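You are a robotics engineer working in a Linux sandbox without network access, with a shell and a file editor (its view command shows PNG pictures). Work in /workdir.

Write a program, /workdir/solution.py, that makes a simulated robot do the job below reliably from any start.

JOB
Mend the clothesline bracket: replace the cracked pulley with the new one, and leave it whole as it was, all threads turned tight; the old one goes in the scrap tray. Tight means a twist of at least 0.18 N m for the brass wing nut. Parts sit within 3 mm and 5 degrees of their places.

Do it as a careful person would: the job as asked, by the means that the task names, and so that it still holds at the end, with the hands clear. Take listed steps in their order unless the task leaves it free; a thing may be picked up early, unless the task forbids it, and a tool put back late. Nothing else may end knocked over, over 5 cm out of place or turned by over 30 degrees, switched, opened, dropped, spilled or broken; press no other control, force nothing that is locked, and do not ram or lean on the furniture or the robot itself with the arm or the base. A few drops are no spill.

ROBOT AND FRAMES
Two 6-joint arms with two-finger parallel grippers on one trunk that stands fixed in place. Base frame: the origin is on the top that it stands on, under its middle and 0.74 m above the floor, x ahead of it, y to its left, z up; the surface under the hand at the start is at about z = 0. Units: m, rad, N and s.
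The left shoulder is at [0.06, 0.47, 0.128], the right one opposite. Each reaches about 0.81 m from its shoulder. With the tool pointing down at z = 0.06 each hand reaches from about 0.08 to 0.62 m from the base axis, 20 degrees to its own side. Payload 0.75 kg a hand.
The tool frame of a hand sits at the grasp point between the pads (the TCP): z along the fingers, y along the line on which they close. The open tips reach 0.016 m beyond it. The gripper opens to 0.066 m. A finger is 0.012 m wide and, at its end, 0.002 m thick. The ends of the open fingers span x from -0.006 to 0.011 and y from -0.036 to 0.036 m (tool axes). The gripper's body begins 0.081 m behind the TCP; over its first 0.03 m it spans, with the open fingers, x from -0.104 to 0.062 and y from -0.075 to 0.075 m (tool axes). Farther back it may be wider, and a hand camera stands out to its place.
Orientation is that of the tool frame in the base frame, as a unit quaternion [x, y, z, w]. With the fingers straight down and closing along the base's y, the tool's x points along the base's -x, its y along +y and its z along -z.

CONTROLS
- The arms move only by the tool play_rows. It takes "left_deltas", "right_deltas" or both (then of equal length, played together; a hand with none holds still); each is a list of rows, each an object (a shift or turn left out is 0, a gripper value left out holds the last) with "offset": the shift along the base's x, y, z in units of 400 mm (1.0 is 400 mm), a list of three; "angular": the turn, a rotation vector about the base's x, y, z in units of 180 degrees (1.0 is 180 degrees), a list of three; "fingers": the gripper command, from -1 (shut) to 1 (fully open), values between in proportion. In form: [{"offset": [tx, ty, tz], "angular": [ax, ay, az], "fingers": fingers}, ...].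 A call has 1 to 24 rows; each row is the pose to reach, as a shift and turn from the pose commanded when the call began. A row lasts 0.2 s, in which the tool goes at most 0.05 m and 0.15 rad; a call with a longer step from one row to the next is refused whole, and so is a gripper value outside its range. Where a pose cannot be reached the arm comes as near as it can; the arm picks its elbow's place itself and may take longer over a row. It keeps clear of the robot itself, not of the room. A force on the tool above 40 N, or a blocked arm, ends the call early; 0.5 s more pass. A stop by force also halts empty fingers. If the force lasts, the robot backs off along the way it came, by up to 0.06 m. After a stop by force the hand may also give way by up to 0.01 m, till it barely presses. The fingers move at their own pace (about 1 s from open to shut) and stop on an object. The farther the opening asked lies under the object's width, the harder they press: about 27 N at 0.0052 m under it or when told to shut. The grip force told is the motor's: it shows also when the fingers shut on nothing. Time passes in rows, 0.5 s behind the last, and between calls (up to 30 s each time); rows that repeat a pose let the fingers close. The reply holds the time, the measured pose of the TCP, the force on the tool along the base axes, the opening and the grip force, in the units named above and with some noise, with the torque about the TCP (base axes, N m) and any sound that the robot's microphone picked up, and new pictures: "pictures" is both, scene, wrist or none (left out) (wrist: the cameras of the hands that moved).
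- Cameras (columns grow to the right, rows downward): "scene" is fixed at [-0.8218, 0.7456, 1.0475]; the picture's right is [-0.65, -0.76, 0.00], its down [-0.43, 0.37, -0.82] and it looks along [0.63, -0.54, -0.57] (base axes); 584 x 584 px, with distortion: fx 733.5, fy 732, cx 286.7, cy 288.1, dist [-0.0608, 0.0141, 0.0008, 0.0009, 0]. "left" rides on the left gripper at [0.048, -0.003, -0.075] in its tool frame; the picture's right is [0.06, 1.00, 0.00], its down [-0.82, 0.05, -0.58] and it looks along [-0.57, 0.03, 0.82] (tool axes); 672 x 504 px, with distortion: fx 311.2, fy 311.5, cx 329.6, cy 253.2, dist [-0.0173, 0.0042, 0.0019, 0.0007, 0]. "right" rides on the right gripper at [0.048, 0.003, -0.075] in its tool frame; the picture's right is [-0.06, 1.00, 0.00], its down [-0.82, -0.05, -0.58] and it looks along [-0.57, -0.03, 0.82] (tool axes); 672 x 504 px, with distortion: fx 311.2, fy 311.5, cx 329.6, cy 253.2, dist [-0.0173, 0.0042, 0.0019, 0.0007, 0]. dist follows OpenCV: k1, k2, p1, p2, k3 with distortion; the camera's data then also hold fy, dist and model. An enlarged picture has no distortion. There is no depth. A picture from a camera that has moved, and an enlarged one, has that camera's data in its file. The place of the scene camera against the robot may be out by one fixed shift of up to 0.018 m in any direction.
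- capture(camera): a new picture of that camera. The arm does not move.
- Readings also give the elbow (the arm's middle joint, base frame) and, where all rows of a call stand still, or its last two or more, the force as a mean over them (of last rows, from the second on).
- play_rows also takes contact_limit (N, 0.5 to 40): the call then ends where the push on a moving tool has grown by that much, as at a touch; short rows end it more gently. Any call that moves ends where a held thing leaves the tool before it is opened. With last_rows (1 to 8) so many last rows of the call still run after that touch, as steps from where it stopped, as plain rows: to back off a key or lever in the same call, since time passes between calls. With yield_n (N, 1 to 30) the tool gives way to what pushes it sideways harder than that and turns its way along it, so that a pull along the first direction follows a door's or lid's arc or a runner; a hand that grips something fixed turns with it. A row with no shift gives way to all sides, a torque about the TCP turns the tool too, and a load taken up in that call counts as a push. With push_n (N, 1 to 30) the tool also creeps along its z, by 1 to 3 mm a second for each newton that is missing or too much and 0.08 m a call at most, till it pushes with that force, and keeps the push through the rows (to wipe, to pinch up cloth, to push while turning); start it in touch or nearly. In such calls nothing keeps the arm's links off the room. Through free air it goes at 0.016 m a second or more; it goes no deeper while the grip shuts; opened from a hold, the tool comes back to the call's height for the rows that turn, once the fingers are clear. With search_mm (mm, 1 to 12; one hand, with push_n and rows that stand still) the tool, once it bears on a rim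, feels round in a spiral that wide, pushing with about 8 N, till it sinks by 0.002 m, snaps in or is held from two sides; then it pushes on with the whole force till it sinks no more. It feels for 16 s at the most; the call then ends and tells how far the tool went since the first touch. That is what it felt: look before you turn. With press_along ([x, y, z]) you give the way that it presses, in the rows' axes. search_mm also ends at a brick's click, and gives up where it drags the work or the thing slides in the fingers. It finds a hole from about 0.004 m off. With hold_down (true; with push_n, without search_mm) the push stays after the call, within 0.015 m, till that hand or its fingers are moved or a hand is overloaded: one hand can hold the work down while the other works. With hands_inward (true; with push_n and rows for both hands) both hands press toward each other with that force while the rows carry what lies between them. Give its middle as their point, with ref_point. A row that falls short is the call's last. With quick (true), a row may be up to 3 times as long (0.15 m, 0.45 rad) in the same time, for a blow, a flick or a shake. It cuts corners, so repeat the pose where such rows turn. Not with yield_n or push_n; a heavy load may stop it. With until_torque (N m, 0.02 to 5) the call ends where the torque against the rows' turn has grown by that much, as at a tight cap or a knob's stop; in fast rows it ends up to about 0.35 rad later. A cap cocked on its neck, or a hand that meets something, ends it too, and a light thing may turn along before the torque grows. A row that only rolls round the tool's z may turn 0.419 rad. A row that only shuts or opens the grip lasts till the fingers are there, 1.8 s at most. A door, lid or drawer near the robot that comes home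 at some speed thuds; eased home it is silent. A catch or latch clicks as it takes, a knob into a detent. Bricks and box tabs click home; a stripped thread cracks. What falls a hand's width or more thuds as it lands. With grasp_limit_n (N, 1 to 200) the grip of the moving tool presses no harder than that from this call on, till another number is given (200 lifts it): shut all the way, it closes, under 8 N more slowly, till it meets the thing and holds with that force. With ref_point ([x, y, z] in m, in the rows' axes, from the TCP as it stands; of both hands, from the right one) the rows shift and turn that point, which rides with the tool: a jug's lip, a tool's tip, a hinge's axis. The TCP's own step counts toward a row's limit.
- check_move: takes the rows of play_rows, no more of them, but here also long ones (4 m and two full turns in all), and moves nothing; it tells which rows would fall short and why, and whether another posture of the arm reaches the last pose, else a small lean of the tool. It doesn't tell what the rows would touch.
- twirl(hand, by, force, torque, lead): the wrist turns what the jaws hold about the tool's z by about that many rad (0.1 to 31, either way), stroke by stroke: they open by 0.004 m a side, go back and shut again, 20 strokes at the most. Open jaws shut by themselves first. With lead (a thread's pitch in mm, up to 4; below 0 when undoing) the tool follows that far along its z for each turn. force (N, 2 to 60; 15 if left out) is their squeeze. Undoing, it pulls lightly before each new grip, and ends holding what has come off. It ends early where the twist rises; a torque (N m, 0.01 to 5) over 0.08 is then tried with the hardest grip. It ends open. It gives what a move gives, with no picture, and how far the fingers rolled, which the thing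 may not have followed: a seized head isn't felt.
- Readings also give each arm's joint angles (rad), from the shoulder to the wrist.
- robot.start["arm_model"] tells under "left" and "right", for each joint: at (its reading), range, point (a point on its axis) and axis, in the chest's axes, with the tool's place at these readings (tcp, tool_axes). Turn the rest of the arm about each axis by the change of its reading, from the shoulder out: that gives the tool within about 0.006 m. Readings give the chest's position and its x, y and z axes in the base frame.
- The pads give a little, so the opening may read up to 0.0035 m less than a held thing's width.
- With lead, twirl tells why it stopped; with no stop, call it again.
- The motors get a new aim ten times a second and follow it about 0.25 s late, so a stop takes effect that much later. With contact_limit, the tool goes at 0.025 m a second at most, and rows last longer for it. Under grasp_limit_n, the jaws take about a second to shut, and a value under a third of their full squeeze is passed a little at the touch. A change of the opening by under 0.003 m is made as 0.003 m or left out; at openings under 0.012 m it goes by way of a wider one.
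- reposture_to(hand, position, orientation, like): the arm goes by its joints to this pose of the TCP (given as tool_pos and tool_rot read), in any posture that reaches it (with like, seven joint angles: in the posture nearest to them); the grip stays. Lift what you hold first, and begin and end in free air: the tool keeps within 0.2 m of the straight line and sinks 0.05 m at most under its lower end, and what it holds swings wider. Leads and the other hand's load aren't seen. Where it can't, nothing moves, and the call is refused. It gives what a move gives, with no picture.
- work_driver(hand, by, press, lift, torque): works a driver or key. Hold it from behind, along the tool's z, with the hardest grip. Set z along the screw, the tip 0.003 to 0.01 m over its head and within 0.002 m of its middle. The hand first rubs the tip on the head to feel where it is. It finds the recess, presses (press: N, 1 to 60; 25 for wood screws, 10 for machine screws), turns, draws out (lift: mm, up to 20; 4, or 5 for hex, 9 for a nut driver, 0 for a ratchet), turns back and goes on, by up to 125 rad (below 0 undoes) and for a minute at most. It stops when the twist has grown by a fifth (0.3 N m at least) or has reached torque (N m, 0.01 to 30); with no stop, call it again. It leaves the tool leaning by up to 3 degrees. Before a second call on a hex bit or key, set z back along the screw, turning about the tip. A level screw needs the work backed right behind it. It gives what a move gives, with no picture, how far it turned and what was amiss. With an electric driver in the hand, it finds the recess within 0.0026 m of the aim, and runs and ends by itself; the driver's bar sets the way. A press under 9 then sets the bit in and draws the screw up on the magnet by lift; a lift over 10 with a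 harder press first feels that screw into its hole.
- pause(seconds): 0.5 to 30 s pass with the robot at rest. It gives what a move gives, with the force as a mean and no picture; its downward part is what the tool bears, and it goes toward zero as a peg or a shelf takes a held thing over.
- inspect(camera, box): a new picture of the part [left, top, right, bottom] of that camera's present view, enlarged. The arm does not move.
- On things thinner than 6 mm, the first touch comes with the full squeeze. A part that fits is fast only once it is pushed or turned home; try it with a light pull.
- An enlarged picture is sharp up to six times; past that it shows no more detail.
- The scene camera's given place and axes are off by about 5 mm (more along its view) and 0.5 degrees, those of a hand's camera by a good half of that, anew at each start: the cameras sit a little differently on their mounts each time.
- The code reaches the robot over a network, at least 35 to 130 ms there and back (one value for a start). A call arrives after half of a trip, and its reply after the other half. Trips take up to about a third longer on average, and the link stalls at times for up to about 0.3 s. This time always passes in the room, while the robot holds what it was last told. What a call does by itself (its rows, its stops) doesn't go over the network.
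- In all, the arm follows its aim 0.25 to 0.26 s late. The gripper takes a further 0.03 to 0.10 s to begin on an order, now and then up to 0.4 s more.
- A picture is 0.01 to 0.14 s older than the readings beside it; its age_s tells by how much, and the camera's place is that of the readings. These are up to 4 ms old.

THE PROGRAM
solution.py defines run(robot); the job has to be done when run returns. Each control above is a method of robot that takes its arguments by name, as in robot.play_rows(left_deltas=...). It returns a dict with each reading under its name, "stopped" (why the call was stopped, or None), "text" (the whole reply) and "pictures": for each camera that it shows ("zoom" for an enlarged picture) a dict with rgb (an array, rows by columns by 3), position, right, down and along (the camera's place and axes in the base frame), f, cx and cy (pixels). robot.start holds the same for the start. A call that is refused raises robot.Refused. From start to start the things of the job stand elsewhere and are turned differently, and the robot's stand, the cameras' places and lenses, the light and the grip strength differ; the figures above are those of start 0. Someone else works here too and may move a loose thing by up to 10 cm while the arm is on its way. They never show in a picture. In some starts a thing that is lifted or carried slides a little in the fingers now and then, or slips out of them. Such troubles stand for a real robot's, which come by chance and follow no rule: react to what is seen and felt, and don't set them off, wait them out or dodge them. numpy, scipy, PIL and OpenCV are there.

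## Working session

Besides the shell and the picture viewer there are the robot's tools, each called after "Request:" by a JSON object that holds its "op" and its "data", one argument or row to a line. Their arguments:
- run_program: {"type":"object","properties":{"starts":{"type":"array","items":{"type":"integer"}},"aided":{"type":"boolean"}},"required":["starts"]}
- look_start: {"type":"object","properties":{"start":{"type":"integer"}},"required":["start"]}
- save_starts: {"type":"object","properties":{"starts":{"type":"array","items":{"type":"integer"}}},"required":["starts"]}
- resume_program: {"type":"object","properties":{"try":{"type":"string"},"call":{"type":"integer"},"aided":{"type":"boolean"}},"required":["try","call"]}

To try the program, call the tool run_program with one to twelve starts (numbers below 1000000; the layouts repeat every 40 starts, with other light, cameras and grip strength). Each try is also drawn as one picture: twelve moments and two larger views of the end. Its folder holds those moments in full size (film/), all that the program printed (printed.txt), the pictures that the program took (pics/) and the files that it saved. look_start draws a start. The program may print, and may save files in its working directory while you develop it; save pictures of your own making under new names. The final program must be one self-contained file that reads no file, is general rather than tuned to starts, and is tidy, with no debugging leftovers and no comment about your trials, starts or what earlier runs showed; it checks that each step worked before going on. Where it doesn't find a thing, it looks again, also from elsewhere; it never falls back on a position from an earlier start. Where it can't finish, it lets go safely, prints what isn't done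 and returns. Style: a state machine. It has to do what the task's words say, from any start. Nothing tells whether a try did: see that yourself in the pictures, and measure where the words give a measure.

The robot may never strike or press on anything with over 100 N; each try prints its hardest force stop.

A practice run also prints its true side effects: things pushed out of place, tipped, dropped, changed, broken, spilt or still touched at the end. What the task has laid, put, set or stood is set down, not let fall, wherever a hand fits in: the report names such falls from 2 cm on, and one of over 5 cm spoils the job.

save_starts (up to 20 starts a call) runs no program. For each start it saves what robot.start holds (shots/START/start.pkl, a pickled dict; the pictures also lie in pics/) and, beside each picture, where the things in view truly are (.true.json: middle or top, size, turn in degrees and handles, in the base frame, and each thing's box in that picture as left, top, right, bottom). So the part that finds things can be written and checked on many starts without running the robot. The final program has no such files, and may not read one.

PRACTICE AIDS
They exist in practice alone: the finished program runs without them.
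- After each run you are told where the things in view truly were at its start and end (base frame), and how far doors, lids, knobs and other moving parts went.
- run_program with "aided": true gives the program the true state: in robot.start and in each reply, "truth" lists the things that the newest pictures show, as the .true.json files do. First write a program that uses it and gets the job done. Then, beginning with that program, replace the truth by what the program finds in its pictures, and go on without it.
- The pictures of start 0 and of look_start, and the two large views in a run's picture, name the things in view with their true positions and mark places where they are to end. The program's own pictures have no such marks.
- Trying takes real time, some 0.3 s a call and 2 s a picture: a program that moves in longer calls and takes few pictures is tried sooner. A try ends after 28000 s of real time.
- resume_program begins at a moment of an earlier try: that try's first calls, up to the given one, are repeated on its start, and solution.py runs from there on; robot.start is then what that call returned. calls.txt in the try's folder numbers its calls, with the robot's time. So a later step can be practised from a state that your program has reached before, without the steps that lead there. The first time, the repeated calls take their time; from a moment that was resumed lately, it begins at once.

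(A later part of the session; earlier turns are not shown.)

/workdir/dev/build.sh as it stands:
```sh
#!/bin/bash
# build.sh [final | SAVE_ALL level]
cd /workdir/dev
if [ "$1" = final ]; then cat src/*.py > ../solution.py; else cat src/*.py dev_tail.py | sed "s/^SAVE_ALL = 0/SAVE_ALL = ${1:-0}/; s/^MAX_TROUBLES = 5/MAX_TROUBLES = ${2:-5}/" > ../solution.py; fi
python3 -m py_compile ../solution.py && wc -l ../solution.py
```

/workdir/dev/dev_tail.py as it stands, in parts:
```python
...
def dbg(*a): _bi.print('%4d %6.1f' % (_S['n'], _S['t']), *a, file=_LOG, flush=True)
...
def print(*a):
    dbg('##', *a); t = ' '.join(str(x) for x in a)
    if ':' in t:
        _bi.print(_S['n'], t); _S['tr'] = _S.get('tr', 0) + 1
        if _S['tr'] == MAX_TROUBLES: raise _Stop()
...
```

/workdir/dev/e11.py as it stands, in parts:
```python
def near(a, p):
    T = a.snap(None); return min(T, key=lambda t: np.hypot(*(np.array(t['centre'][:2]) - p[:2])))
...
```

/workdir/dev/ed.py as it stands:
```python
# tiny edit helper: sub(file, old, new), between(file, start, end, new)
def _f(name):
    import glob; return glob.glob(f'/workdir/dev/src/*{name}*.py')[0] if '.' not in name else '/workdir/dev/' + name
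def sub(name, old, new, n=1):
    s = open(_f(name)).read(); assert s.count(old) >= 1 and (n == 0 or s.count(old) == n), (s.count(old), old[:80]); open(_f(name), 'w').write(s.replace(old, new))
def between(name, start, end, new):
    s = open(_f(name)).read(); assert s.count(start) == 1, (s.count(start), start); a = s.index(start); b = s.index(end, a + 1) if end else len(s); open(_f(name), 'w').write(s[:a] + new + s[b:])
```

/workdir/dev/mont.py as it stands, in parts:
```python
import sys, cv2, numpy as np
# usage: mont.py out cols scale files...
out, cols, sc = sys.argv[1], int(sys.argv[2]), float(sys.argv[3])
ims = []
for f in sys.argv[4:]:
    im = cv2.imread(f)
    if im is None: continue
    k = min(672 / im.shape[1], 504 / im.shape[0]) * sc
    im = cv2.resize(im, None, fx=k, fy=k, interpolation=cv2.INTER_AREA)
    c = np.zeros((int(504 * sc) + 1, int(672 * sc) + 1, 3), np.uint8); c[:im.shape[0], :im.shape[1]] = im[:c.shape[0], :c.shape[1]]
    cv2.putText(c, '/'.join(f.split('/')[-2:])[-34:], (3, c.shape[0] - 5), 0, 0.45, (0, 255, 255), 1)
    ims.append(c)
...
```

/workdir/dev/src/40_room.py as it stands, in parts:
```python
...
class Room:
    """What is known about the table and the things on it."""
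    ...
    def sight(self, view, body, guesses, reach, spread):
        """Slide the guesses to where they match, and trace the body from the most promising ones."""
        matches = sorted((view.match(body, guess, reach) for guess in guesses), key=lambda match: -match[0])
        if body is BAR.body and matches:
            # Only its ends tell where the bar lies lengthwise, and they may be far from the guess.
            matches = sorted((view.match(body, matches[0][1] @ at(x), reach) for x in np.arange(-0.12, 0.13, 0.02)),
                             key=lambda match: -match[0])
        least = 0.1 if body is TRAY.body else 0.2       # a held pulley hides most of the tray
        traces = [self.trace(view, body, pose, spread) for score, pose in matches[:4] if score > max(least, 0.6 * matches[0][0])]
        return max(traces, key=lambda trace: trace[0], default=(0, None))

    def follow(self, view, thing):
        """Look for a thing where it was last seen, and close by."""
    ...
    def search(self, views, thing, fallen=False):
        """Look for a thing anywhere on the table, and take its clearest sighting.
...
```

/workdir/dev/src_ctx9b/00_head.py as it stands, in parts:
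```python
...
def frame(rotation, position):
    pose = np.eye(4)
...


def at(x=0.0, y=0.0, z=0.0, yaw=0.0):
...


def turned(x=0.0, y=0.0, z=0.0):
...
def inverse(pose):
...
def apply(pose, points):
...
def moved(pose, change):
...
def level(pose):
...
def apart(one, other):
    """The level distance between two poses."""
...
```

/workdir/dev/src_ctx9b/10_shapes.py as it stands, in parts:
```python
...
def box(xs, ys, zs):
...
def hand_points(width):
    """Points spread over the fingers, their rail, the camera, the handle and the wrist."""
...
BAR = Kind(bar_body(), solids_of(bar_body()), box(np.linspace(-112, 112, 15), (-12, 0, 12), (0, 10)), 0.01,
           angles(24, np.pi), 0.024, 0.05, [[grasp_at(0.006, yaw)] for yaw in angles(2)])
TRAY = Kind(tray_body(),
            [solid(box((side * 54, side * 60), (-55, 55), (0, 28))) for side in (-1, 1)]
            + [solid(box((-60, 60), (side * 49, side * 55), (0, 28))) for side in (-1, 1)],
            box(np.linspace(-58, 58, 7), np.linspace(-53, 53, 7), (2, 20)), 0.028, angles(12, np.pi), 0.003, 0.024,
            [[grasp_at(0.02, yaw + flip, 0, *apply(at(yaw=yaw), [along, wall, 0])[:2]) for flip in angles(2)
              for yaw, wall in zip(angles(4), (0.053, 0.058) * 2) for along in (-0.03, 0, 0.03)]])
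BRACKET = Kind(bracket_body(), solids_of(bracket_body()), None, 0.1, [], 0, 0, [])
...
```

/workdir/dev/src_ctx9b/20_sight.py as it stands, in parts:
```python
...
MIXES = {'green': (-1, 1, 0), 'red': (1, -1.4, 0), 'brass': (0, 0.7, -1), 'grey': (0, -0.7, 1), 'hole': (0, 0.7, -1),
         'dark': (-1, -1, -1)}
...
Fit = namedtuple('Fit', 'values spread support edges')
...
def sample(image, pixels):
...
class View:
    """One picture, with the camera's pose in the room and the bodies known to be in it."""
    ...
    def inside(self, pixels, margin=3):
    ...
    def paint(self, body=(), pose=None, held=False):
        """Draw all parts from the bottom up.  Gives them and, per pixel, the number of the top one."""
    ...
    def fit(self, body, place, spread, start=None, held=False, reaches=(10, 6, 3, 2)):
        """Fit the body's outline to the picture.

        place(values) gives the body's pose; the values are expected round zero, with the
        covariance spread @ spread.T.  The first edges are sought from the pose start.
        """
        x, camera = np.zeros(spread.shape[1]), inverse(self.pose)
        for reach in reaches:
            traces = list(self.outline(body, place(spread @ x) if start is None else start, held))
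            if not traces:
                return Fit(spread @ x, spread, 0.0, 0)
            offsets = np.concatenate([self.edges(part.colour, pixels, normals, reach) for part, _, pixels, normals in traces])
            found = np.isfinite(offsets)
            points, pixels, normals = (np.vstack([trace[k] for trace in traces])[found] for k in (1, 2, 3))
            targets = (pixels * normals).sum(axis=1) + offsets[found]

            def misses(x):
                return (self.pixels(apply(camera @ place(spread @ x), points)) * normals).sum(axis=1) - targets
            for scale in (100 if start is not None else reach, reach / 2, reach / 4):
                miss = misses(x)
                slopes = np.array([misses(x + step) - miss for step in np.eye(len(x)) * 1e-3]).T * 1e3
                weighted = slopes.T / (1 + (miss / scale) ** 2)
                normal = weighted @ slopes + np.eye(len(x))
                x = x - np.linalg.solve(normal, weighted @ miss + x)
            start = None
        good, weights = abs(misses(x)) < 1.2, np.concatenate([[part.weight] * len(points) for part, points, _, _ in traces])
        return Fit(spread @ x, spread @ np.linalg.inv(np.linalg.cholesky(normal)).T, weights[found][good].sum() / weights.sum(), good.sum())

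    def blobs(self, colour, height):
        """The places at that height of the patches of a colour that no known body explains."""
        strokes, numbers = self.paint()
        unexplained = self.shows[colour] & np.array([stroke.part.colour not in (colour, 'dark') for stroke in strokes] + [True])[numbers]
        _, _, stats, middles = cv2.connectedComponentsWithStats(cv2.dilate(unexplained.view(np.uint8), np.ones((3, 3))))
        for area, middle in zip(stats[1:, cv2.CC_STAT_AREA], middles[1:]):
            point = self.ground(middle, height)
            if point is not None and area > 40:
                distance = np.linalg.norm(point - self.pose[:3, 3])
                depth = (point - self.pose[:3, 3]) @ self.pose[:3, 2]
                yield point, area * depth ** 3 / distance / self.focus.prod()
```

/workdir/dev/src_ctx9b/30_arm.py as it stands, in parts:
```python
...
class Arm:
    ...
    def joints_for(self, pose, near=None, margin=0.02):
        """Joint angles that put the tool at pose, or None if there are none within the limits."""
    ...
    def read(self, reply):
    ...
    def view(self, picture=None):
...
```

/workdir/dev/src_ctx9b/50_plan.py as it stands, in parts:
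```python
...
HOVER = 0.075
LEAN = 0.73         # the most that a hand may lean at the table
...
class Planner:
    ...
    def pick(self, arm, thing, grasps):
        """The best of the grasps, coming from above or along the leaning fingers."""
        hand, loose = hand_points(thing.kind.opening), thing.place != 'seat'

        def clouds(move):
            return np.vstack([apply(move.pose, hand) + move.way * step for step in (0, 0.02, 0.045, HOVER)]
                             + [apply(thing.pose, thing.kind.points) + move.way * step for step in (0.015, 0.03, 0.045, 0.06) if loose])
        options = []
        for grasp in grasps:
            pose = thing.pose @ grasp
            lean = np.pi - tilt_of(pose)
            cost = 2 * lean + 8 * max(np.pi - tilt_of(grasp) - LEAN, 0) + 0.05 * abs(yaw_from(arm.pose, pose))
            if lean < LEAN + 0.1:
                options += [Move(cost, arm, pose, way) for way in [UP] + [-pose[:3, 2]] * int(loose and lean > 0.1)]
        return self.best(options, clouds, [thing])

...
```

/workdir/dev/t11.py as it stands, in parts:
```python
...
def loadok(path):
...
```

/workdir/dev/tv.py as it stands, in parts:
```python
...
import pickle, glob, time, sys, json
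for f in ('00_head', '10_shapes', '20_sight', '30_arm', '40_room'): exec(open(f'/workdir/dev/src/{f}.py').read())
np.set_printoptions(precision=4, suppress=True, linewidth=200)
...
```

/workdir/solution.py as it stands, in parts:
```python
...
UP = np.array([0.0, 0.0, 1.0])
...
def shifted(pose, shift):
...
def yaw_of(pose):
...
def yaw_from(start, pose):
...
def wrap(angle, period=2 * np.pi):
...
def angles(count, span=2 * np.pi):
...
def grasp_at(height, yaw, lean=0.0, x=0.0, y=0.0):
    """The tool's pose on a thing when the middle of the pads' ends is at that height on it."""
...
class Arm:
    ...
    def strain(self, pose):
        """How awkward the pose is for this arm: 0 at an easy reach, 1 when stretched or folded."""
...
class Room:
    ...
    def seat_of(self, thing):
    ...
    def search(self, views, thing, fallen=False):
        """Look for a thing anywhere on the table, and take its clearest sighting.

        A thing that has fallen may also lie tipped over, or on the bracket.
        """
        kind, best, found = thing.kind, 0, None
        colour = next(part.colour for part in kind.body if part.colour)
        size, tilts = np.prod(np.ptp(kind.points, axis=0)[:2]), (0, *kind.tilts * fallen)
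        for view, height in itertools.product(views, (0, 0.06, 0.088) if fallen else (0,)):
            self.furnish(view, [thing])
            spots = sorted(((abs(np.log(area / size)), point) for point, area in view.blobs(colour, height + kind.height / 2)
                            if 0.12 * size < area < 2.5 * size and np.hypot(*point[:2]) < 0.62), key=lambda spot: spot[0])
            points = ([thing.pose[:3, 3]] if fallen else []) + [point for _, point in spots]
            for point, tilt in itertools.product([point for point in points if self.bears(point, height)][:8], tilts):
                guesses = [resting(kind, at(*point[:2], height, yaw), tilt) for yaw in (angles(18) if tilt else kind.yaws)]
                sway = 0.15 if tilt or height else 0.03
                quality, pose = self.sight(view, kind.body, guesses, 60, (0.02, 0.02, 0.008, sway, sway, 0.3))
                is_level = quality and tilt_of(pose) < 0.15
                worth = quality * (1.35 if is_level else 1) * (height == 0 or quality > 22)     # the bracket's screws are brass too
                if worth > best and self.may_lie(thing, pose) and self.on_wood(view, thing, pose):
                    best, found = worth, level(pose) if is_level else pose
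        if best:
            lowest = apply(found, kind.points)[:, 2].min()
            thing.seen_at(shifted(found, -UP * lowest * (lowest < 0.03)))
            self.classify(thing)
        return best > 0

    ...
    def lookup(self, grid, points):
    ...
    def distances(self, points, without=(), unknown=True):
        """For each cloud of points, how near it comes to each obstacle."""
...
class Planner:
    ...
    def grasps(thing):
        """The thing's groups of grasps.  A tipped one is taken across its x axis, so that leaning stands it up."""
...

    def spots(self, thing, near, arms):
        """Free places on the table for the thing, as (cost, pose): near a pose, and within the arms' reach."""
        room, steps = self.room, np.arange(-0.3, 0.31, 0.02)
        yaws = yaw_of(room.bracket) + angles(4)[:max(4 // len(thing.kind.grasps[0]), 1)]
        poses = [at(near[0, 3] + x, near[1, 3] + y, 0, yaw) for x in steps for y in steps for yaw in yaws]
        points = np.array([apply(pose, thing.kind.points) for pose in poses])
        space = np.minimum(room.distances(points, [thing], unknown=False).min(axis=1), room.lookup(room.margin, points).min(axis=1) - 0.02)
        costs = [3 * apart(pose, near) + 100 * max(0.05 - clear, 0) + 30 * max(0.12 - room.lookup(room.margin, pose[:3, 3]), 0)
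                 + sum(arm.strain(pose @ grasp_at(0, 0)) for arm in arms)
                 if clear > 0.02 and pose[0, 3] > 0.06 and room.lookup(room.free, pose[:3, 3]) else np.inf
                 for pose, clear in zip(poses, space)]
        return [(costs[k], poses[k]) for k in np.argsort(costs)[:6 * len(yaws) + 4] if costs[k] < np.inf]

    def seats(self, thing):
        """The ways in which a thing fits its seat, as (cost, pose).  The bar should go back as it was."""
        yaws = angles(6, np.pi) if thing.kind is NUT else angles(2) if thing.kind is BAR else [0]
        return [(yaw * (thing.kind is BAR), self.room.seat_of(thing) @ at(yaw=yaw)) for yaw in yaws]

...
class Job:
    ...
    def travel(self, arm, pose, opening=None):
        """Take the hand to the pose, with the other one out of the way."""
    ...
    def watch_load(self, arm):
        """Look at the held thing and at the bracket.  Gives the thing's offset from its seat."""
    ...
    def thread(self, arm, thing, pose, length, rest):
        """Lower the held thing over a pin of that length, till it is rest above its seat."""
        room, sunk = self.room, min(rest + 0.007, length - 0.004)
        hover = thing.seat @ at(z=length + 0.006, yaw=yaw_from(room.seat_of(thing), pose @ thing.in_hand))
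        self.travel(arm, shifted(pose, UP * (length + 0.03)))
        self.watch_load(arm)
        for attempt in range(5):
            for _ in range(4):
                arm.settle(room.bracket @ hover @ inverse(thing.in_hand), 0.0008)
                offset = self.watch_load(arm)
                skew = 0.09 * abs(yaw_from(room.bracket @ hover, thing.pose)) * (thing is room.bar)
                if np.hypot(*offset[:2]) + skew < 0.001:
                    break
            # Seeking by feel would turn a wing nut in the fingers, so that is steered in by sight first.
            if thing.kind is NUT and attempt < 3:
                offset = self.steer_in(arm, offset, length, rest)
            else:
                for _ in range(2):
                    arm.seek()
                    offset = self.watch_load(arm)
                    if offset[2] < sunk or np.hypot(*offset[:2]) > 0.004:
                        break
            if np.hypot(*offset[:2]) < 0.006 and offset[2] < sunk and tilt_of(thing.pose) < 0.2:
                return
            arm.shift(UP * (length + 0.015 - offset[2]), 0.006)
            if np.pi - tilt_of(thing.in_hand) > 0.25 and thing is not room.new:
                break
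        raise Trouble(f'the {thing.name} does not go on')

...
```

```bash
cd /workdir/dev; cat t18.py; echo ------; cat t17.py | head -40; ls ../runs | sed 's/_.*//' | uniq -c | tr '\n' ' '; df -h /workdir | tail -1
```

```text
exec(open('/workdir/dev/t11.py').read().split("if __name__")[0])
import re
from multiprocessing import Pool
cv2.setNumThreads(1)
FITS = []
_tr = Room.trace
def tr(view, body, pose, spread):
    fit = view.fit(body, lambda x: moved(pose, x), np.diag(spread))
    q = fit.edges * fit.support ** 3 * (fit.support > 0.65 and fit.edges > 15)
    FITS.append((q, fit.support, fit.edges, moved(pose, fit.values)))
    return q, moved(pose, fit.values)
Room.trace = staticmethod(tr)
def one(r):
    f = r[8]; v, body, where, held, d = loadok(f); n = int(f.split('/')[1][1:5])
    l = [l for l in open('/workdir/runs/' + f.split('/')[0] + '/dbg.txt') if int(l.split()[0]) == n and 'search' in l][0]
    m = re.search(r'TRUE (\[.*?\]) y(-?\d+) t(\d+)', l); c = np.array(eval(m.group(1))) / 1e3
    room = Room([]); room.furnish = lambda *a, **k: None; room.bracket = [w for b, w in v.below if len(b) == len(BRACKET.body)][0]
    th = room.nuts[0]; th.pose = where
    for o in room.things: o.place = None
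    for b, w in v.below:
        for o in room.things[1:]:
            if len(b) == len(o.kind.body) and b[-1].colour == o.kind.body[-1].colour and np.allclose(b[0].points[0], o.kind.body[0].points[0]): o.pose, o.place = w, 'table'
    FITS.clear(); ok = room.search([v], th, False)
    if not ok: return int(m.group(3)), '%s true t%s z%.0f none' % (f, m.group(3), c[2] * 1e3)
    q, s, e, p = max((x for x in FITS if apart(x[3], th.pose) < 1e-6), key=lambda x: x[0])
    return int(m.group(3)), '%s true t%s z%.0f d%.2f sup %.2f edges %d q %.0f err %.0f' % (f, m.group(3), c[2] * 1e3, r[1], s, e, q, 1e3 * np.linalg.norm(apply(th.pose, UP * 0.0105) - c))
R = pickle.load(open('/tmp/R.pkl', 'rb'))
print(len(R))
with Pool() as p:
    for t, s in sorted(p.map(one, R, 1)):
        if 'none' not in s or t < 10: print(s)
------
# replay logged nut searches with the present code
exec(open('/workdir/dev/t11.py').read().split("if __name__")[0])
import re
from multiprocessing import Pool
cv2.setNumThreads(1)
def one(r):
    f = r[8]; v, body, where, held, d = loadok(f); n = int(f.split('/')[1][1:5])
    l = [l for l in open('/workdir/runs/' + f.split('/')[0] + '/dbg.txt') if int(l.split()[0]) == n and 'search' in l][0]
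    m = re.search(r'TRUE (\[.*?\]) y(-?\d+) t(\d+)', l); c = np.array(eval(m.group(1))) / 1e3
    room = Room([]); room.furnish = lambda *a, **k: None; room.bracket = [w for b, w in v.below if len(b) == len(BRACKET.body)][0]
    th = room.nuts[0]; th.pose = where
    for o in room.things: o.place = None
    for b, w in v.below:
        for o in room.things[1:]:
            if len(b) == len(o.kind.body) and b[-1].colour == o.kind.body[-1].colour and np.allclose(b[0].points[0], o.kind.body[0].points[0]): o.pose, o.place = w, 'table'
    t = time.time(); ok = room.search([v], th, True)
    return '%s was %s t%3.0f true t%s d%.2f -> %s' % (f, r[0], r[6], m.group(3), r[1], 't%.0f z%.0f err %.0f' % (np.degrees(tilt_of(th.pose)), th.pose[2, 3] * 1e3, 1e3 * np.linalg.norm(apply(th.pose, UP * 0.0105) - c)) if ok else 'none') + ' %.0fs' % (time.time() - t)
R = pickle.load(open('/tmp/R.pkl', 'rb')); rng = np.random.default_rng(0)
S = [r for r in R if not r[0]][::2] + [r for r in R if r[0] and r[7] > 150][::3] + [r for r in R if r[0] and r[7] < 10][::2] + [r for r in R if r[0] and r[5] > 0.04 and r[7] > 10][::2]
with Pool() as p:
    for s in p.map(one, S, 1): print(s)
      1 003       4 004       1 005       1 006       1 007       1 008       1 009       1 010       1 011       1 012       1 013       1 014       1 015       1 016       1 017       1 018      10 019       1 020       1 021       1 022       4 023       2 024      12 025      12 026      12 027      12 028      12 029       4 030       6 031       6 032       8 033       6 034      12 035       2 037       1 038       1 039      12 040      12 041      12 042 /dev/vda        252G   14G   68G  18% /
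```

```bash
cd /workdir/dev; cat t11.py; cp -r src src_ctx10a; grep -c "follow keeper bar" ../runs/0{35,40,41,42}_*/dbg.txt | awk -F: '{s+=$2} END {print s}'; ls ../runs/041_start263 | grep -c pkl;  ls ../runs/035_*/ -d | head -3; ls ../runs/029_*/ -d | head -1 | xargs ls | grep -c pkl
```

```text
# replay ok follow pkls (picture from pics/): t11.py run/vNNNN_follow ...
exec(open('/workdir/dev/tv.py').read())
import os
def loadok(path):
    d = pickle.load(open(f'/workdir/runs/{path}.pkl', 'rb'))
    if d['pic'] is None:
        run, name = path.split('/'); n = int(name[1:5])
        caps = [int(l.split()[0]) for l in open(f'/workdir/runs/{run}/calls.txt') if l.strip().endswith('capture')]
        fs = sorted((f for f in glob.glob(f'/workdir/runs/{run}/pics/*.json') if not os.path.basename(f).startswith('000_') and 'true' not in f), key=lambda f: int(os.path.basename(f).split('_')[0]))
        f = fs[caps.index(n)]
        pic = json.load(open(f)); pic['rgb'] = cv2.imread(f[:-5] + '.png')[..., ::-1].copy(); d['pic'] = pic
    v = View(d['pic'], d['gains']); v.pose, v.tool = d['pose'], d['tool']
    P = lambda b: [Part(*p) for p in b]
    v.below = [(P(b), w) for b, w in d['below']]; v.above = [(P(b), w) for b, w in d['above']]; v.pic = d['pic']
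    return v, P(d['body']), d['where'], d['held'], d
if __name__ == '__main__':
    for name, guess in (('v0379_follow', at(0.327, 0.1976, 0, np.radians(94))), ('v0389_follow', at(0.3248, 0.1984, 0, np.radians(94))), ('v0394_follow', at(0.3365, 0.2131, -0.01, np.radians(97)))):
        v, body, where, held, d = loadok('030_start237/' + name)
        print(name, np.array(v.pic['position']), v.pose[:3, 3])
        for yaw in (0, np.pi / 2):
            s, p = v.match(TRAY.body, guess @ at(yaw=yaw), 40)
            q, r = Room.trace(v, TRAY.body, p, (0.01, 0.01, 0.004, 0.02, 0.02, 0.3))
            print('  ', round(s, 2), p[:3, 3], round(q), r[:3, 3], np.degrees(yaw_of(r)).round())
436
144
../runs/035_start240/
../runs/035_start241/
../runs/035_start242/
0
```

```bash
cd /workdir/dev; cat tv.py | head -20; python3 - <<'E'
import sys; sys.path.insert(0,'/workdir/dev')
from ed import *
sub('20_sight', '''    def blobs(self, colour, height):''', '''    def along_bar(self, pose):
        """How far the bar lies lengthwise from that pose: its edges and holes fit at many places, its grey strip at one."""
        xs = np.arange(-240, 241, 2)
        points = apply(inverse(self.pose) @ pose, box(xs, (-7, 7, -20, 20), (10,))).reshape(-1, 4, 3)
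        pixels = np.clip(self.pixels(points), 0, 2000)
        grey, bare = (sample(image.view(np.uint8), pixels) > 0 for image in (self.shows['grey'], self.paint()[1] < 0))
        seen = bare & self.inside(pixels) & (points[..., 2] > 0)
        signs = (seen[:, :2] * np.where(grey[:, :2], (seen & ~grey)[:, 2:], -1)).sum(axis=1)
        return xs[(np.convolve(signs, np.ones(113), 'same') - 0.02 * abs(xs)).argmax()] / 1000

    def blobs(self, colour, height):''')
sub('40_room', '''        fit = view.fit(body, lambda x: moved(pose, x), np.diag(spread))
        return fit.edges''', '''        fit = view.fit(body, lambda x: moved(pose, x), np.diag(spread))
        if body is BAR.body and pose[2, 3] < 0.03 and abs(slide := view.along_bar(moved(pose, fit.values))) > 0.004:
            pose = level(moved(pose, fit.values)) @ at(slide)
            fit = view.fit(body, lambda x: moved(pose, x), np.diag(spread))
        return fit.edges''')
E
cat > t21.py <<'E'
# bar on the table: follow from displaced guesses.  t21.py SRC_DIR
import sys, os
src = sys.argv[1]
exec(open('/workdir/dev/t11.py').read().split("if __name__")[0].replace("exec(open('/workdir/dev/tv.py').read())", "exec(open('/workdir/dev/tv.py').read().replace('/src/', '/%s/'))" % src))
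import re
from multiprocessing import Pool
cv2.setNumThreads(1)
R = []
for f in sorted(glob.glob('/workdir/runs/0[34][0-9]_start*/dbg.txt')):
    run = f.split('/')[-2]
    if run[:3] < '035' or run == '042_start296': continue
    for l in open(f):
        m = re.search(r'follow keeper bar True .*?\] \[(.*?)\] y.* d \[(.*?)\]', l)
        if m and eval(m[1])[2] < 20 and np.linalg.norm(eval(m[2])[:2]) < 8:
            p = '%s/v%04d_follow' % (run, int(l.split()[0]))
            if os.path.exists(f'/workdir/runs/{p}.pkl'): R.append(p)
R = R[::int(sys.argv[2]) if len(sys.argv) > 2 else 1]
def one(k):
    v, body, where, held, d = loadok(R[k]); rng = np.random.default_rng(k); out = []
    room = Room([]); room.furnish = lambda *a, **k: None; room.bracket = [w for b, w in v.below if len(b) == len(BRACKET.body)][0]
    for o in room.things: o.place = None
    th = room.bar
    for j in range(3):
        # the thing is truly where it shows; the guess is off
        a, r = rng.uniform(0, 7), rng.uniform(0.04, 0.1) * (j > 0)
        th.pose, th.place = where @ at(r * np.cos(a) if j == 1 else r * np.sign(np.cos(a)), r * np.sin(a) * (j == 1), 0, rng.uniform(-0.3, 0.3) * (j == 1)), 'table'
        t = time.time(); ok = room.follow(v, th) or room.search([v], th, False)
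        out.append((apart(th.pose, where) if ok else np.nan, time.time() - t))
    return out
with Pool() as p: res = np.array(p.map(one, range(len(R)), 1))
e = res[..., 0]
print(src, len(R), 'right', (e < 0.008).sum(0), 'wrong', (e >= 0.008).sum(0), 'none', np.isnan(e).sum(0), 'time', res[..., 1].mean(0).round(2))
for k, j in zip(*np.nonzero(~(e < 0.008))): print('  ', R[k], j, round(e[k, j] * 1e3) if e[k, j] == e[k, j] else 'none', end=';')
E
cat tv.py | grep -n src; timeout 560 python3 t21.py src_ctx10a 2
```

```text
# offline test helpers
import pickle, glob, time, sys, json
for f in ('00_head', '10_shapes', '20_sight', '30_arm', '40_room'): exec(open(f'/workdir/dev/src/{f}.py').read())
np.set_printoptions(precision=4, suppress=True, linewidth=200)
def loadpic(path):
    d = pickle.load(open(f'/workdir/runs/{path}.pkl', 'rb')); d['pic']['rgb'] = cv2.imread(f'/workdir/runs/{path}.png')[..., ::-1].copy(); return d
def toolpose(l, h): return frame(Rotation.from_quat(l[h + '_tool_rot']).as_matrix(), l[h + '_tool_pos'])
def draw(v, pic, items, held=False):
    K = np.eye(3); K[:2, :2] = np.diag(v.focus); K[:2, 2] = v.centre
    im = cv2.undistort(pic['rgb'], K, np.array(pic.get('dist', [0] * 5), float))[..., ::-1].copy()
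    for body, pose in items:
        for c, P, p, n in v.outline(body, pose, held):
            o = v.edges(c.colour, p, n, 2)
            for a, b in zip(p, o): im[int(round(a[1])), int(round(a[0]))] = (255, 255, 0) if abs(b) < 1.2 else (255, 0, 255)
    return im
def loadfail(path):
    d = pickle.load(open(f'/workdir/runs/{path}.pkl', 'rb')); v = View(d['pic'], d['gains']); v.pose, v.tool = d['pose'], d['tool']
    P = lambda b: [Part(*p) for p in b]
    v.below = [(P(b), w) for b, w in d['below']]; v.above = [(P(b), w) for b, w in d['above']]; v.pic = d['pic']
    return v, P(d['body']), d['where'], d['held'], d
3:for f in ('00_head', '10_shapes', '20_sight', '30_arm', '40_room'): exec(open(f'/workdir/dev/src/{f}.py').read())
src_ctx10a 92 right [92 67 91] wrong [ 0 25  1] none [0 0 0] time [0.37 1.8  0.36]
   035_start240/v0328_follow 1 48;   035_start241/v0363_follow 1 90;   035_start242/v0361_follow 1 79;   035_start245/v0501_follow 1 26;   035_start246/v0461_follow 1 47;   035_start251/v0454_follow 1 90;   040_start252/v0483_follow 1 53;   040_start254/v0445_follow 1 25;   040_start256/v0449_follow 1 50;   040_start257/v0457_follow 1 192;   040_start257/v0457_follow 2 73;   040_start258/v0450_follow 1 87;   040_start260/v0439_follow 1 90;   040_start262/v0491_follow 1 67;   040_start262/v0496_follow 1 90;   041_start263/v0544_follow 1 98;   041_start266/v0325_follow 1 71;   041_start270/v0357_follow 1 90;   041_start276/v0440_follow 1 53;   041_start295/v0453_follow 1 58;   041_start301/v0471_follow 1 25;   042_start269/v0469_follow 1 90;   042_start277/v0363_follow 1 53;   042_start279/v0459_follow 1 63;   042_start282/v0488_follow 1 72;   042_start284/v0339_follow 1 63;
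```

```bash
cd /workdir/dev; timeout 560 python3 t21.py src 2
```

```text
src 92 right [91 90 91] wrong [1 2 1] none [0 0 0] time [0.5  1.7  0.52]
   040_start257/v0457_follow 0 192;   040_start257/v0457_follow 1 192;   040_start257/v0457_follow 2 192;   042_start282/v0377_follow 1 197;
```

```bash
cd /workdir/runs; grep -n "^ 45[0-9]\|^ 46[0-9]\|^ 44[5-9]" 040_start257/dbg.txt | grep "follow\|##" | cut -c1-220; grep "^ 377" 042_start282/dbg.txt | cut -c1-220; python3 /workdir/dev/mont.py /tmp/m.png 2 0.9 040_start257/v0457_follow.jpg 042_start282/v0377_follow.jpg
```

```text
329: 447  894.0   follow new pulley True ['0.95/119', '0.95/121'] [194.4, -101.4, 58.9] y-66 t0.1 d [-0.2, -2.0, -0.4] tool [2.5, -0.9, 67.7] 
330: 447  894.0 ## mount keeper bar
336: 457  909.7   follow keeper bar True ['0.78/148', '0.89/93', '0.80/110', '0.54/118', '0.78/148'] [457.2, -400.4, -0.7] y0 t0.3 d [0.4, 4.0, -0.2] tool [0.2, -1.2, 96.9] 
339: 460  918.1   follow keeper bar True ['0.75/178', '0.87/109', '0.75/179', '0.57/130', '0.53/125'] [457.2, -400.8, -0.8] y-0 t0.4 d [0.1, -0.5, -0.1] tool [3.3, 0.6, 35.3] 
342: 463  925.8   follow keeper bar True ['0.76/197', '0.76/197', '0.57/142', '0.82/114', '0.53/134'] [457.0, -401.1, -1.0] y-0 t0.4 d [-0.3, -0.3, -0.1] tool [2.4, 0.6, 17.5] 
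 377  842.9    align right False ['0.75/21', '0.72/21'] [0.0, 0.0, 0.0] [0.0, 0.0, 0.0]
 377  842.9   follow keeper bar True ['1.00/213', '0.69/169', '1.00/213', '0.83/163', '0.81/169'] [259.8, -404.6, 1.4] y89 t0.3 d [-0.4, -1.0, 0.5] tool [1.6, -4.5, 67.6] 
 377  842.9 ## scrap cracked pulley
```

View /tmp/m.png

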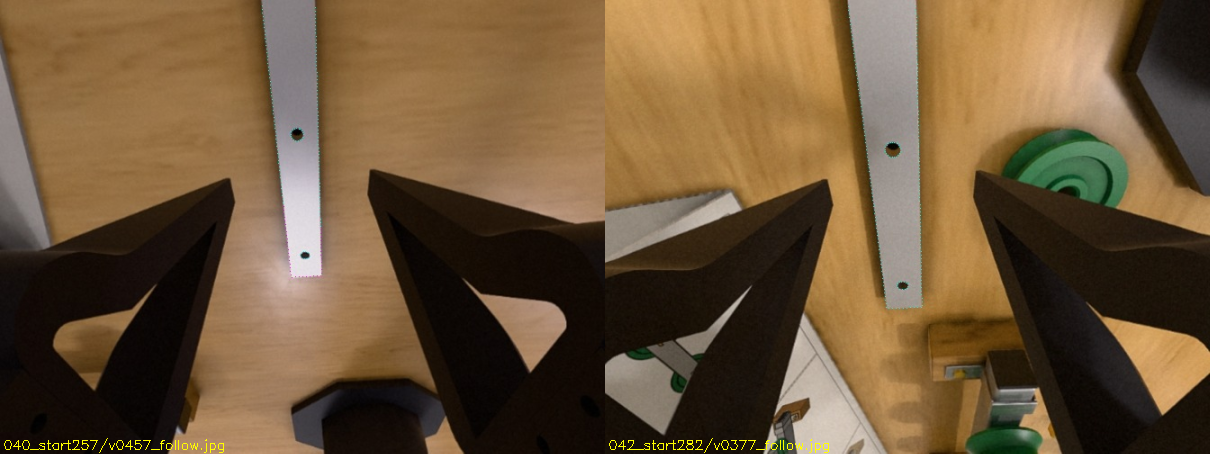

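```bash
cd /workdir/dev; cat > t22.py <<'E'
exec(open('/workdir/dev/t11.py').read().split("if __name__")[0])
_ab = View.along_bar
def ab(self, pose):
    xs = np.arange(-240, 241, 4)
    points = apply(inverse(self.pose) @ pose, box(xs, (-7, 7, -20, 20), (10,))).reshape(-1, 4, 3)
    pixels = np.clip(self.pixels(points), 0, 2000)
    grey, bare = (sample(image.view(np.uint8), pixels) > 0 for image in (self.shows['grey'], self.paint()[1] < 0))
    seen = bare & self.inside(pixels) & (points[..., 2] > 0)
    signs = (seen[:, :2] * np.where(grey[:, :2], (seen & ~grey)[:, 2:], -1)).sum(axis=1)
    r = _ab(self, pose); print(''.join('=-.+#'[s + 2] for s in signs), r, (inverse(where) @ pose)[:3, 3]); return r
View.along_bar = ab
_tr = Room.trace
def tr(*a):
    r = _tr(*a); print('   ->', round(r[0]), (inverse(where) @ r[1])[:3, 3]); return r
Room.trace = staticmethod(tr)
v, body, where, held, d = loadok(sys.argv[1])
room = Room([]); room.furnish = lambda *a, **k: None; room.bracket = [w for b, w in v.below if len(b) == len(BRACKET.body)][0]
for o in room.things: o.place = None
th = room.bar; th.pose, th.place = where, 'table'
room.follow(v, th)
cv2.imwrite('/tmp/g.png', np.hstack([v.rgb[..., ::-1], np.dstack([v.shows['grey'] * 255] * 3)]))
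E
python3 t22.py 040_start257/v0457_follow
```

```text
====================----++++++++++++++++++++++++###########################+............................................. -0.034 [-0.     -0.     -0.0001]
   -> 0 [-0.034  -0.     -0.0003]
-+++++++++++++++++++++++++###########################.................................................................... -0.124 [0.0884 0.     0.0002]
   -> 0 [-0.0356 -0.     -0.0002]
===----++++++++++++++++++++++++###########################+.............................................................. -0.102 [0.0663 0.     0.0001]
   -> 0 [-0.0357 -0.     -0.0002]
===================================----++++++++++++++++++++++++############################.............................. 0.028 [-0.0622 -0.     -0.0003]
   -> 0 [-0.0342 -0.     -0.0003]
====================----++++++++++++++++++++++++###########################+............................................. -0.034 [-0.     -0.     -0.0001]
   -> 0 [-0.034  -0.     -0.0003]
================================----++++++++++++++++++++++++############################................................. 0.016 [-0.0512 -0.     -0.0006]
   -> 0 [-0.0352 -0.     -0.0003]
================================----++++++++++++++++++++++++############################................................. 0.016 [-0.0507 -0.     -0.0004]
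   -> 0 [-0.0347 -0.     -0.0002]
....======================================----++++++++++++++++++++++++############################....................... 0.056 [-0.0903  0.     -0.0004]
   -> 0 [-0.0343 -0.     -0.0002]
====================----++++++++++++++++++++++++###########################+............................................. -0.034 [-0.     -0.     -0.0001]
   -> 0 [-0.034  -0.     -0.0003][ WARN:0@1.852] global loadsave.cpp:1063 imwrite_ Unsupported depth image for selected encoder is fallbacked to CV_8U.
```

View /tmp/g.png

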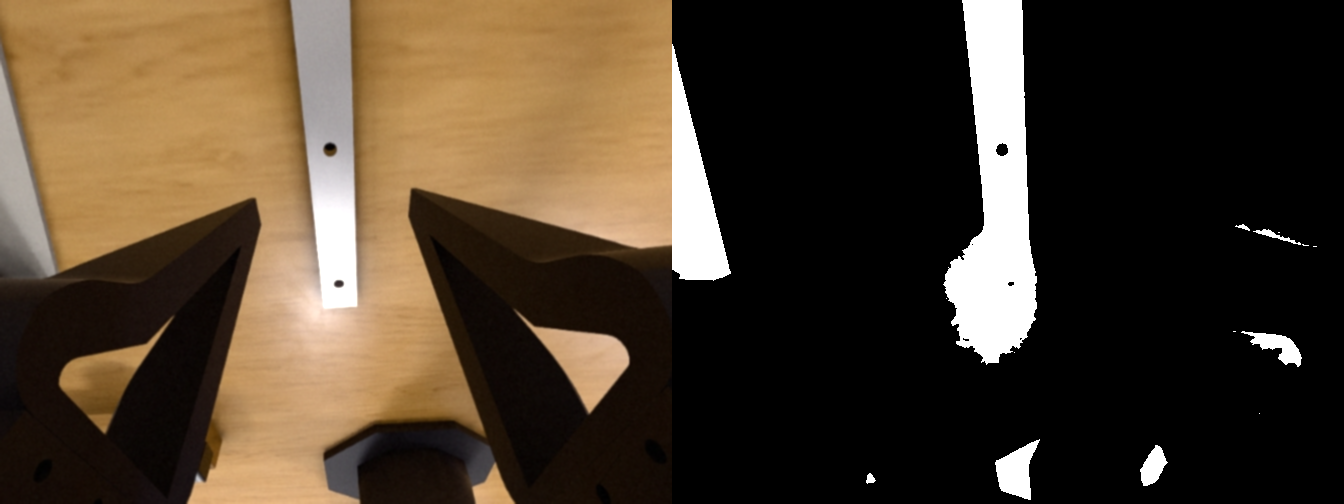

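```bash
cd /workdir/dev; python3 - <<'E'
import sys; sys.path.insert(0,'/workdir/dev')
from ed import *
between('20_sight', '    def along_bar', '    def blobs', '''    def along_bar(self, pose):
        """How far the bar lies lengthwise from that pose: its edges and holes fit at many places, its grey strip at one."""
        xs = np.arange(-240, 241, 2)
        points = apply(inverse(self.pose) @ pose, box(xs, (-7, 7, -18, 18), (10,))).reshape(-1, 4, 3)
        pixels = np.clip(self.pixels(points), 0, 2000)
        seen = (sample((self.paint()[1] < 0).view(np.uint8), pixels) > 0) & self.inside(pixels) & (points[..., 2] > 0)
        greyness = sample(self.rgb, pixels) @ MIXES['grey']
        signs = (np.sign(greyness[:, :2] - greyness[:, 2:] - 12) * seen[:, :2] * seen[:, 2:]).sum(axis=1)
        return xs[(np.convolve(signs, np.ones(113), 'same') - 0.02 * abs(xs)).argmax()] / 1000

''')
E
timeout 570 python3 t21.py src 1
```

```text
src 184 right [184 182 184] wrong [0 0 0] none [0 2 0] time [0.49 1.75 0.52]
   040_start256/v0449_follow 1 none;   040_start257/v0457_follow 1 none;
```

```bash
cd /workdir/dev; rm -rf src_try; cp -r src src_try; python3 - <<'E'
s=open('/workdir/dev/src_try/40_room.py').read()
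a=s.index("        if body is BAR.body and matches:"); b=s.index("        least = 0.1 if body is TRAY")
open('/workdir/dev/src_try/40_room.py','w').write(s[:a]+s[b:])
E
timeout 570 python3 t21.py src_try 1
```

```text
src_try 184 right [184 181 184] wrong [0 1 0] none [0 2 0] time [0.1  1.07 0.18]
   040_start256/v0449_follow 1 none;   040_start257/v0457_follow 1 none;   041_start274/v0482_follow 1 25;
```

```bash
cd /workdir/dev; python3 - <<'E'
import sys; sys.path.insert(0,'/workdir/dev')
from ed import *
sub('40_room', '''        size, tilts = np.prod(np.ptp(kind.points, axis=0)[:2]), (0, *kind.tilts * fallen)
''', '''        size, tilts = np.prod(np.ptp(kind.points, axis=0)[:2]), (0, *kind.tilts * fallen)
        radius = max(0.62, 0 if thing.pose is None else apart(thing.pose, at()) + 0.15)
''')
sub('40_room', "and np.hypot(*point[:2]) < 0.62), key", "and np.hypot(*point[:2]) < radius), key")
between('50_plan', '    def spots(self', '    def seats(', '''    def spots(self, thing, near, arms):
        """Free places on the table for the thing, as (cost, pose): near a pose, and within the arms' reach."""
        room, steps = self.room, np.arange(-0.4, 0.41, 0.02)
        yaws = yaw_of(room.bracket) + angles(4)[:max(4 // len(thing.kind.grasps[0]), 1)]
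        poses = [at(near[0, 3] + x, near[1, 3] + y, 0, yaw) for x in steps for y in steps for yaw in yaws]
        poses = [pose for pose in poses if pose[0, 3] > 0.06 and room.lookup(room.free, pose[:3, 3])]
        if not poses:
            return []
        points = np.array([apply(pose, thing.kind.points) for pose in poses])
        space = np.minimum(room.distances(points, [thing], unknown=False).min(axis=1), room.lookup(room.margin, points).min(axis=1) - 0.02)
        costs = [3 * apart(pose, near) + 100 * max(0.05 - clear, 0) + 30 * max(0.12 - room.lookup(room.margin, pose[:3, 3]), 0)
                 + sum(arm.strain(pose @ grasp_at(0, 0)) for arm in arms) if clear > 0.02 else np.inf
                 for pose, clear in zip(poses, space)]
        return [(costs[k], poses[k]) for k in np.argsort(costs)[:6 * len(yaws) + 4] if costs[k] < np.inf]

''')
sub('60_job', '''        hover = thing.seat @ at(z=length + 0.006, yaw=yaw_from(room.seat_of(thing), pose @ thing.in_hand))
        self.travel(arm, shifted(pose, UP * (length + 0.03)))
        self.watch_load(arm)
''', '''        self.travel(arm, shifted(pose, UP * (length + 0.03)))
        self.watch_load(arm)
        yaw = yaw_from(room.seat_of(thing), pose @ thing.in_hand)
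        hover = thing.seat @ at(z=length + 0.006, yaw=yaw - wrap(yaw, np.pi) * (thing is room.bar))
''')
E
./build.sh 1 8; python3 -m pyflakes ../solution.py 2>&1 | head; grep -h "plan put" ../runs/04[012]_*/dbg.txt | grep -v none | awk '{ if ($0 ~ /, 1[0-9]\.[0-9]\] y/) print }' | grep -o "\[[-0-9., ]*\] y" | tr -d '[]y,' | awk '$2<-350 || $2>350 || $1>400' | sort -n | uniq | tr '\n' ';'
```

```text
1791 ../solution.py
python3.13: No module named pyflakes
249.1 -351.9 17.7 ;258.3 -401.7 17.5 ;275.9 -408.6 17.0 ;298.9 -398.1 17.9 ;308.8 353.1 12.4 ;320.7 -398.2 17.9 ;333.7 -357.8 19.1 ;335.7 -382.0 17.6 ;355.3 -359.8 18.0 ;355.5 -379.0 18.1 ;359.5 -382.8 18.4 ;395.5 -362.3 17.5 ;402.4 -265.1 19.5 ;409.2 207.7 16.7 ;410.3 221.9 17.9 ;413.3 -255.8 19.2 ;417.8 -177.5 18.2 ;431.7 -399.4 18.5 ;456.5 -403.2 17.9 ;473.7 -403.2 17.8 ;
```

```bash
cd /workdir/dev; cat src/*.py > /tmp/final.py; python3 - <<'E'
import ast, re, collections
s=open('/tmp/final.py').read(); t=ast.parse(s)
words=collections.Counter(re.findall(r'[A-Za-z_]\w*', s))
for n in ast.walk(t):
    if isinstance(n,(ast.FunctionDef,ast.ClassDef)):
        if words[n.name]<2 and not n.name.startswith('__'): print('unused def', n.name)
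    if isinstance(n,ast.FunctionDef):
        st={x.id for x in ast.walk(n) if isinstance(x,ast.Name) and isinstance(x.ctx,ast.Store)}|{a.arg for a in n.args.args}
        ld={x.id for x in ast.walk(n) if isinstance(x,ast.Name) and isinstance(x.ctx,ast.Load)}
        if st-ld-{'_','self'}: print(n.name, 'unused', st-ld)
at_s={x.attr for x in ast.walk(t) if isinstance(x,ast.Attribute) and isinstance(x.ctx,ast.Store)}
at_l={x.attr for x in ast.walk(t) if isinstance(x,ast.Attribute) and isinstance(x.ctx,ast.Load)}
print('attrs', at_s-at_l)
for n in t.body:
    if isinstance(n,ast.Assign):
        for x in ast.walk(n.targets[0]):
            if isinstance(x,ast.Name) and words[x.id]<2: print('unused global',x.id)
L=s.split('\n'); print(len(L), collections.Counter(min(len(l)//10*10,150) for l in L if len(l)>=120))
for i,l in enumerate(L):
    if len(l)>132: print(i+1,len(l),l.strip()[:150])
E
```

```text
attrs set()
1675 Counter({120: 59, 130: 10, 140: 2})
429 140 return Fit(spread @ x, spread @ np.linalg.inv(np.linalg.cholesky(normal)).T, weights[found][good].sum() / weights.sum(), good.sum())
444 137 unexplained = self.shows[colour] & np.array([stroke.part.colour not in (colour, 'dark') for stroke in strokes] + [True])[numbers]
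1015 136 + [apply(thing.pose, thing.kind.points) + move.way * step for step in (0.015, 0.03, 0.045, 0.06) if loose])
1070 142 upright = inverse(thing.pose) @ at(x, y, max(z, apply(thing.pose, thing.kind.points)[:, 2].min() + 0.007) + 0.002, yaw_of(thing.pose))
1071 137 return [[upright @ turned(x=lean) @ grasp_at(0, yaw) for yaw in (-np.pi / 2, np.pi / 2)] for lean in np.linspace(-LEAN, LEAN, 7)]
1094 139 space = np.minimum(room.distances(points, [thing], unknown=False).min(axis=1), room.lookup(room.margin, points).min(axis=1) - 0.02)
1108 135 poses = [level(room.tray.pose) @ at(x, y, 0.004) for x in np.linspace(-0.021, 0.021, 7) for y in np.linspace(-0.016, 0.016, 5)]
1157 133 stops.insert(1, arm.joints_for(frame(arm.where(joints)[:3, :3], middle + bow * away / np.linalg.norm(away)), joints))
```

```bash
cd /workdir/dev; python3 - <<'E'
import sys; sys.path.insert(0,'/workdir/dev')
from ed import *
sub('20_sight', '''        good, weights = abs(misses(x)) < 1.2, np.concatenate([[part.weight] * len(points) for part, points, _, _ in traces])
        return Fit(spread @ x, spread @ np.linalg.inv(np.linalg.cholesky(normal)).T, weights[found][good].sum() / weights.sum(), good.sum())
''', '''        good = abs(misses(x)) < 1.2
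        weights = np.concatenate([[part.weight] * len(points) for part, points, _, _ in traces])
        support = weights[found][good].sum() / weights.sum()
        return Fit(spread @ x, spread @ np.linalg.inv(np.linalg.cholesky(normal)).T, support, good.sum())
''')
sub('20_sight', '''        unexplained = self.shows[colour] & np.array([stroke.part.colour not in (colour, 'dark') for stroke in strokes] + [True])[numbers]
''', '''        explained = np.array([stroke.part.colour in (colour, 'dark') for stroke in strokes] + [False])[numbers]
        unexplained = self.shows[colour] & ~explained
''')
sub('50_plan', '''        hand, loose = hand_points(thing.kind.opening), thing.place != 'seat'

        def clouds(move):
            return np.vstack([apply(move.pose, hand) + move.way * step for step in (0, 0.02, 0.045, HOVER)]
                             + [apply(thing.pose, thing.kind.points) + move.way * step for step in (0.015, 0.03, 0.045, 0.06) if loose])
''', '''        hand, load, loose = hand_points(thing.kind.opening), apply(thing.pose, thing.kind.points), thing.place != 'seat'

        def clouds(move):
            return np.vstack([apply(move.pose, hand) + move.way * step for step in (0, 0.02, 0.045, HOVER)]
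                             + [load + move.way * step for step in (0.015, 0.03, 0.045, 0.06) if loose])
''')
sub('50_plan', '''        upright = inverse(thing.pose) @ at(x, y, max(z, apply(thing.pose, thing.kind.points)[:, 2].min() + 0.007) + 0.002, yaw_of(thing.pose))
        return [[upright @ turned(x=lean) @ grasp_at(0, yaw) for yaw in (-np.pi / 2, np.pi / 2)] for lean in np.linspace(-LEAN, LEAN, 7)]
''', '''        lowest = apply(thing.pose, thing.kind.points)[:, 2].min()
        upright = inverse(thing.pose) @ at(x, y, max(z, lowest + 0.007) + 0.002, yaw_of(thing.pose))
        return [[upright @ turned(x=lean) @ grasp_at(0, yaw) for yaw in (-np.pi / 2, np.pi / 2)]
                for lean in np.linspace(-LEAN, LEAN, 7)]
''')
sub('50_plan', '''        space = np.minimum(room.distances(points, [thing], unknown=False).min(axis=1), room.lookup(room.margin, points).min(axis=1) - 0.02)
''', '''        space = np.minimum(room.distances(points, [thing], unknown=False).min(axis=1),
                           room.lookup(room.margin, points).min(axis=1) - 0.02)
''')
sub('50_plan', '''        poses = [level(room.tray.pose) @ at(x, y, 0.004) for x in np.linspace(-0.021, 0.021, 7) for y in np.linspace(-0.016, 0.016, 5)]
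''', '''        poses = [level(room.tray.pose) @ at(x, y, 0.004)
                 for x in np.linspace(-0.021, 0.021, 7) for y in np.linspace(-0.016, 0.016, 5)]
''')
sub('50_plan', '''                stops.insert(1, arm.joints_for(frame(arm.where(joints)[:3, :3], middle + bow * away / np.linalg.norm(away)), joints))
''', '''                detour = frame(arm.where(joints)[:3, :3], middle + bow * away / np.linalg.norm(away))
                stops.insert(1, arm.joints_for(detour, joints))
''')
E
./build.sh 1 8; awk 'length>125' /dev/null; cat src/*.py | awk 'length>126 {print NR": "length": "$0}'
```

```text
1799 ../solution.py
278: 127:             'cream': (g > 0.83 * r) & (g < r) & (b * r < g * (1.85 * g - 0.8 * r)) & (b < 0.88 * g) & (b > 0.5 * g) & (g > 45),
281: 132:             'wood': (abs(r - 1.22 * g - 15) < 12 + np.maximum(pale, 0)) & (pale > -15) & (b < 0.87 * g) & (r > 1.15 * g) & (g > 45)}
394: 131:             total = total + cv2.matchTemplate(seen[top:top + high + 2 * half, left:left + wide + 2 * half], template, cv2.TM_CCORR)
769: 128:             guesses = [at(*(a + b)[:2] / 2, 0, np.arctan2(*(a - b)[1::-1]) + error) for a, b in itertools.combinations(spots, 2)
781: 128:             pixels = view.pixels(apply(inverse(view.pose) @ self.bracket, box(np.arange(170, 181, 2) * end, (-5, 0, 5), (56,))))
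829: 129:         traces = [self.trace(view, body, pose, spread) for score, pose in matches[:4] if score > max(least, 0.6 * matches[0][0])]
841: 127:             last, spread, stages = frame(last[:3, :3], self.seat_of(thing)[:3, 3]), (0.001, 0.001, 0.002, 0.01, 0.01, 0.02), []
878: 132:                 worth = quality * (1.35 if is_level else 1) * (height == 0 or quality > 22)     # the bracket's screws are brass too
957: 128:             gaps = [(faces[:, :3].astype(np.float32) @ local + faces[:, 3:].astype(np.float32)).max(axis=0) for faces in solids]
992: 131:         options = [move._replace(cost=move.cost + max(move.arm.strain(shifted(move.pose, move.way * step)) for step in (0, HOVER)))
1044: 129:             if high.min() > 0.01 or space[0] > min(0.07, space[end] - 0.012) or space[:end].min() < min(space[0], 0.004) - 0.002:
1062: 127:         options = [Move(cost, arm, goal @ at(yaw=yaw) @ inverse(in_hand), UP) for cost, goal in goals for yaw in angles(count)]
1080: 127:         picks = sorted(((self.pick(arm, thing, grasps), grasps[0]) for arm in self.room.arms for grasps in self.grasps(thing)),
1101: 127:         costs = [3 * apart(pose, near) + 100 * max(0.05 - clear, 0) + 30 * max(0.12 - room.lookup(room.margin, pose[:3, 3]), 0)
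1122: 128:         return self.room.distances(np.array([apply(pose, COLUMN) for pose in poses]), self.room.things, False).min(axis=1).max()
1142: 128:                 if abs(np.array(rolls)[:, 5]).max() < arm.limits[5, 1] - 0.08 and arm.accepts(arm.overhead(high) + rolls, True):
1353: 127:                 self.thread(arm, thing, move.pose, *{room.new: (0.027, 0), room.bar: (0.0245, 0)}.get(thing, (0.0145, 0.0065)))
1418: 129:         undone = [f'the {thing.name} is not in its place' for thing in room.nuts + [room.bar, room.new] if thing.place != 'seat']
```

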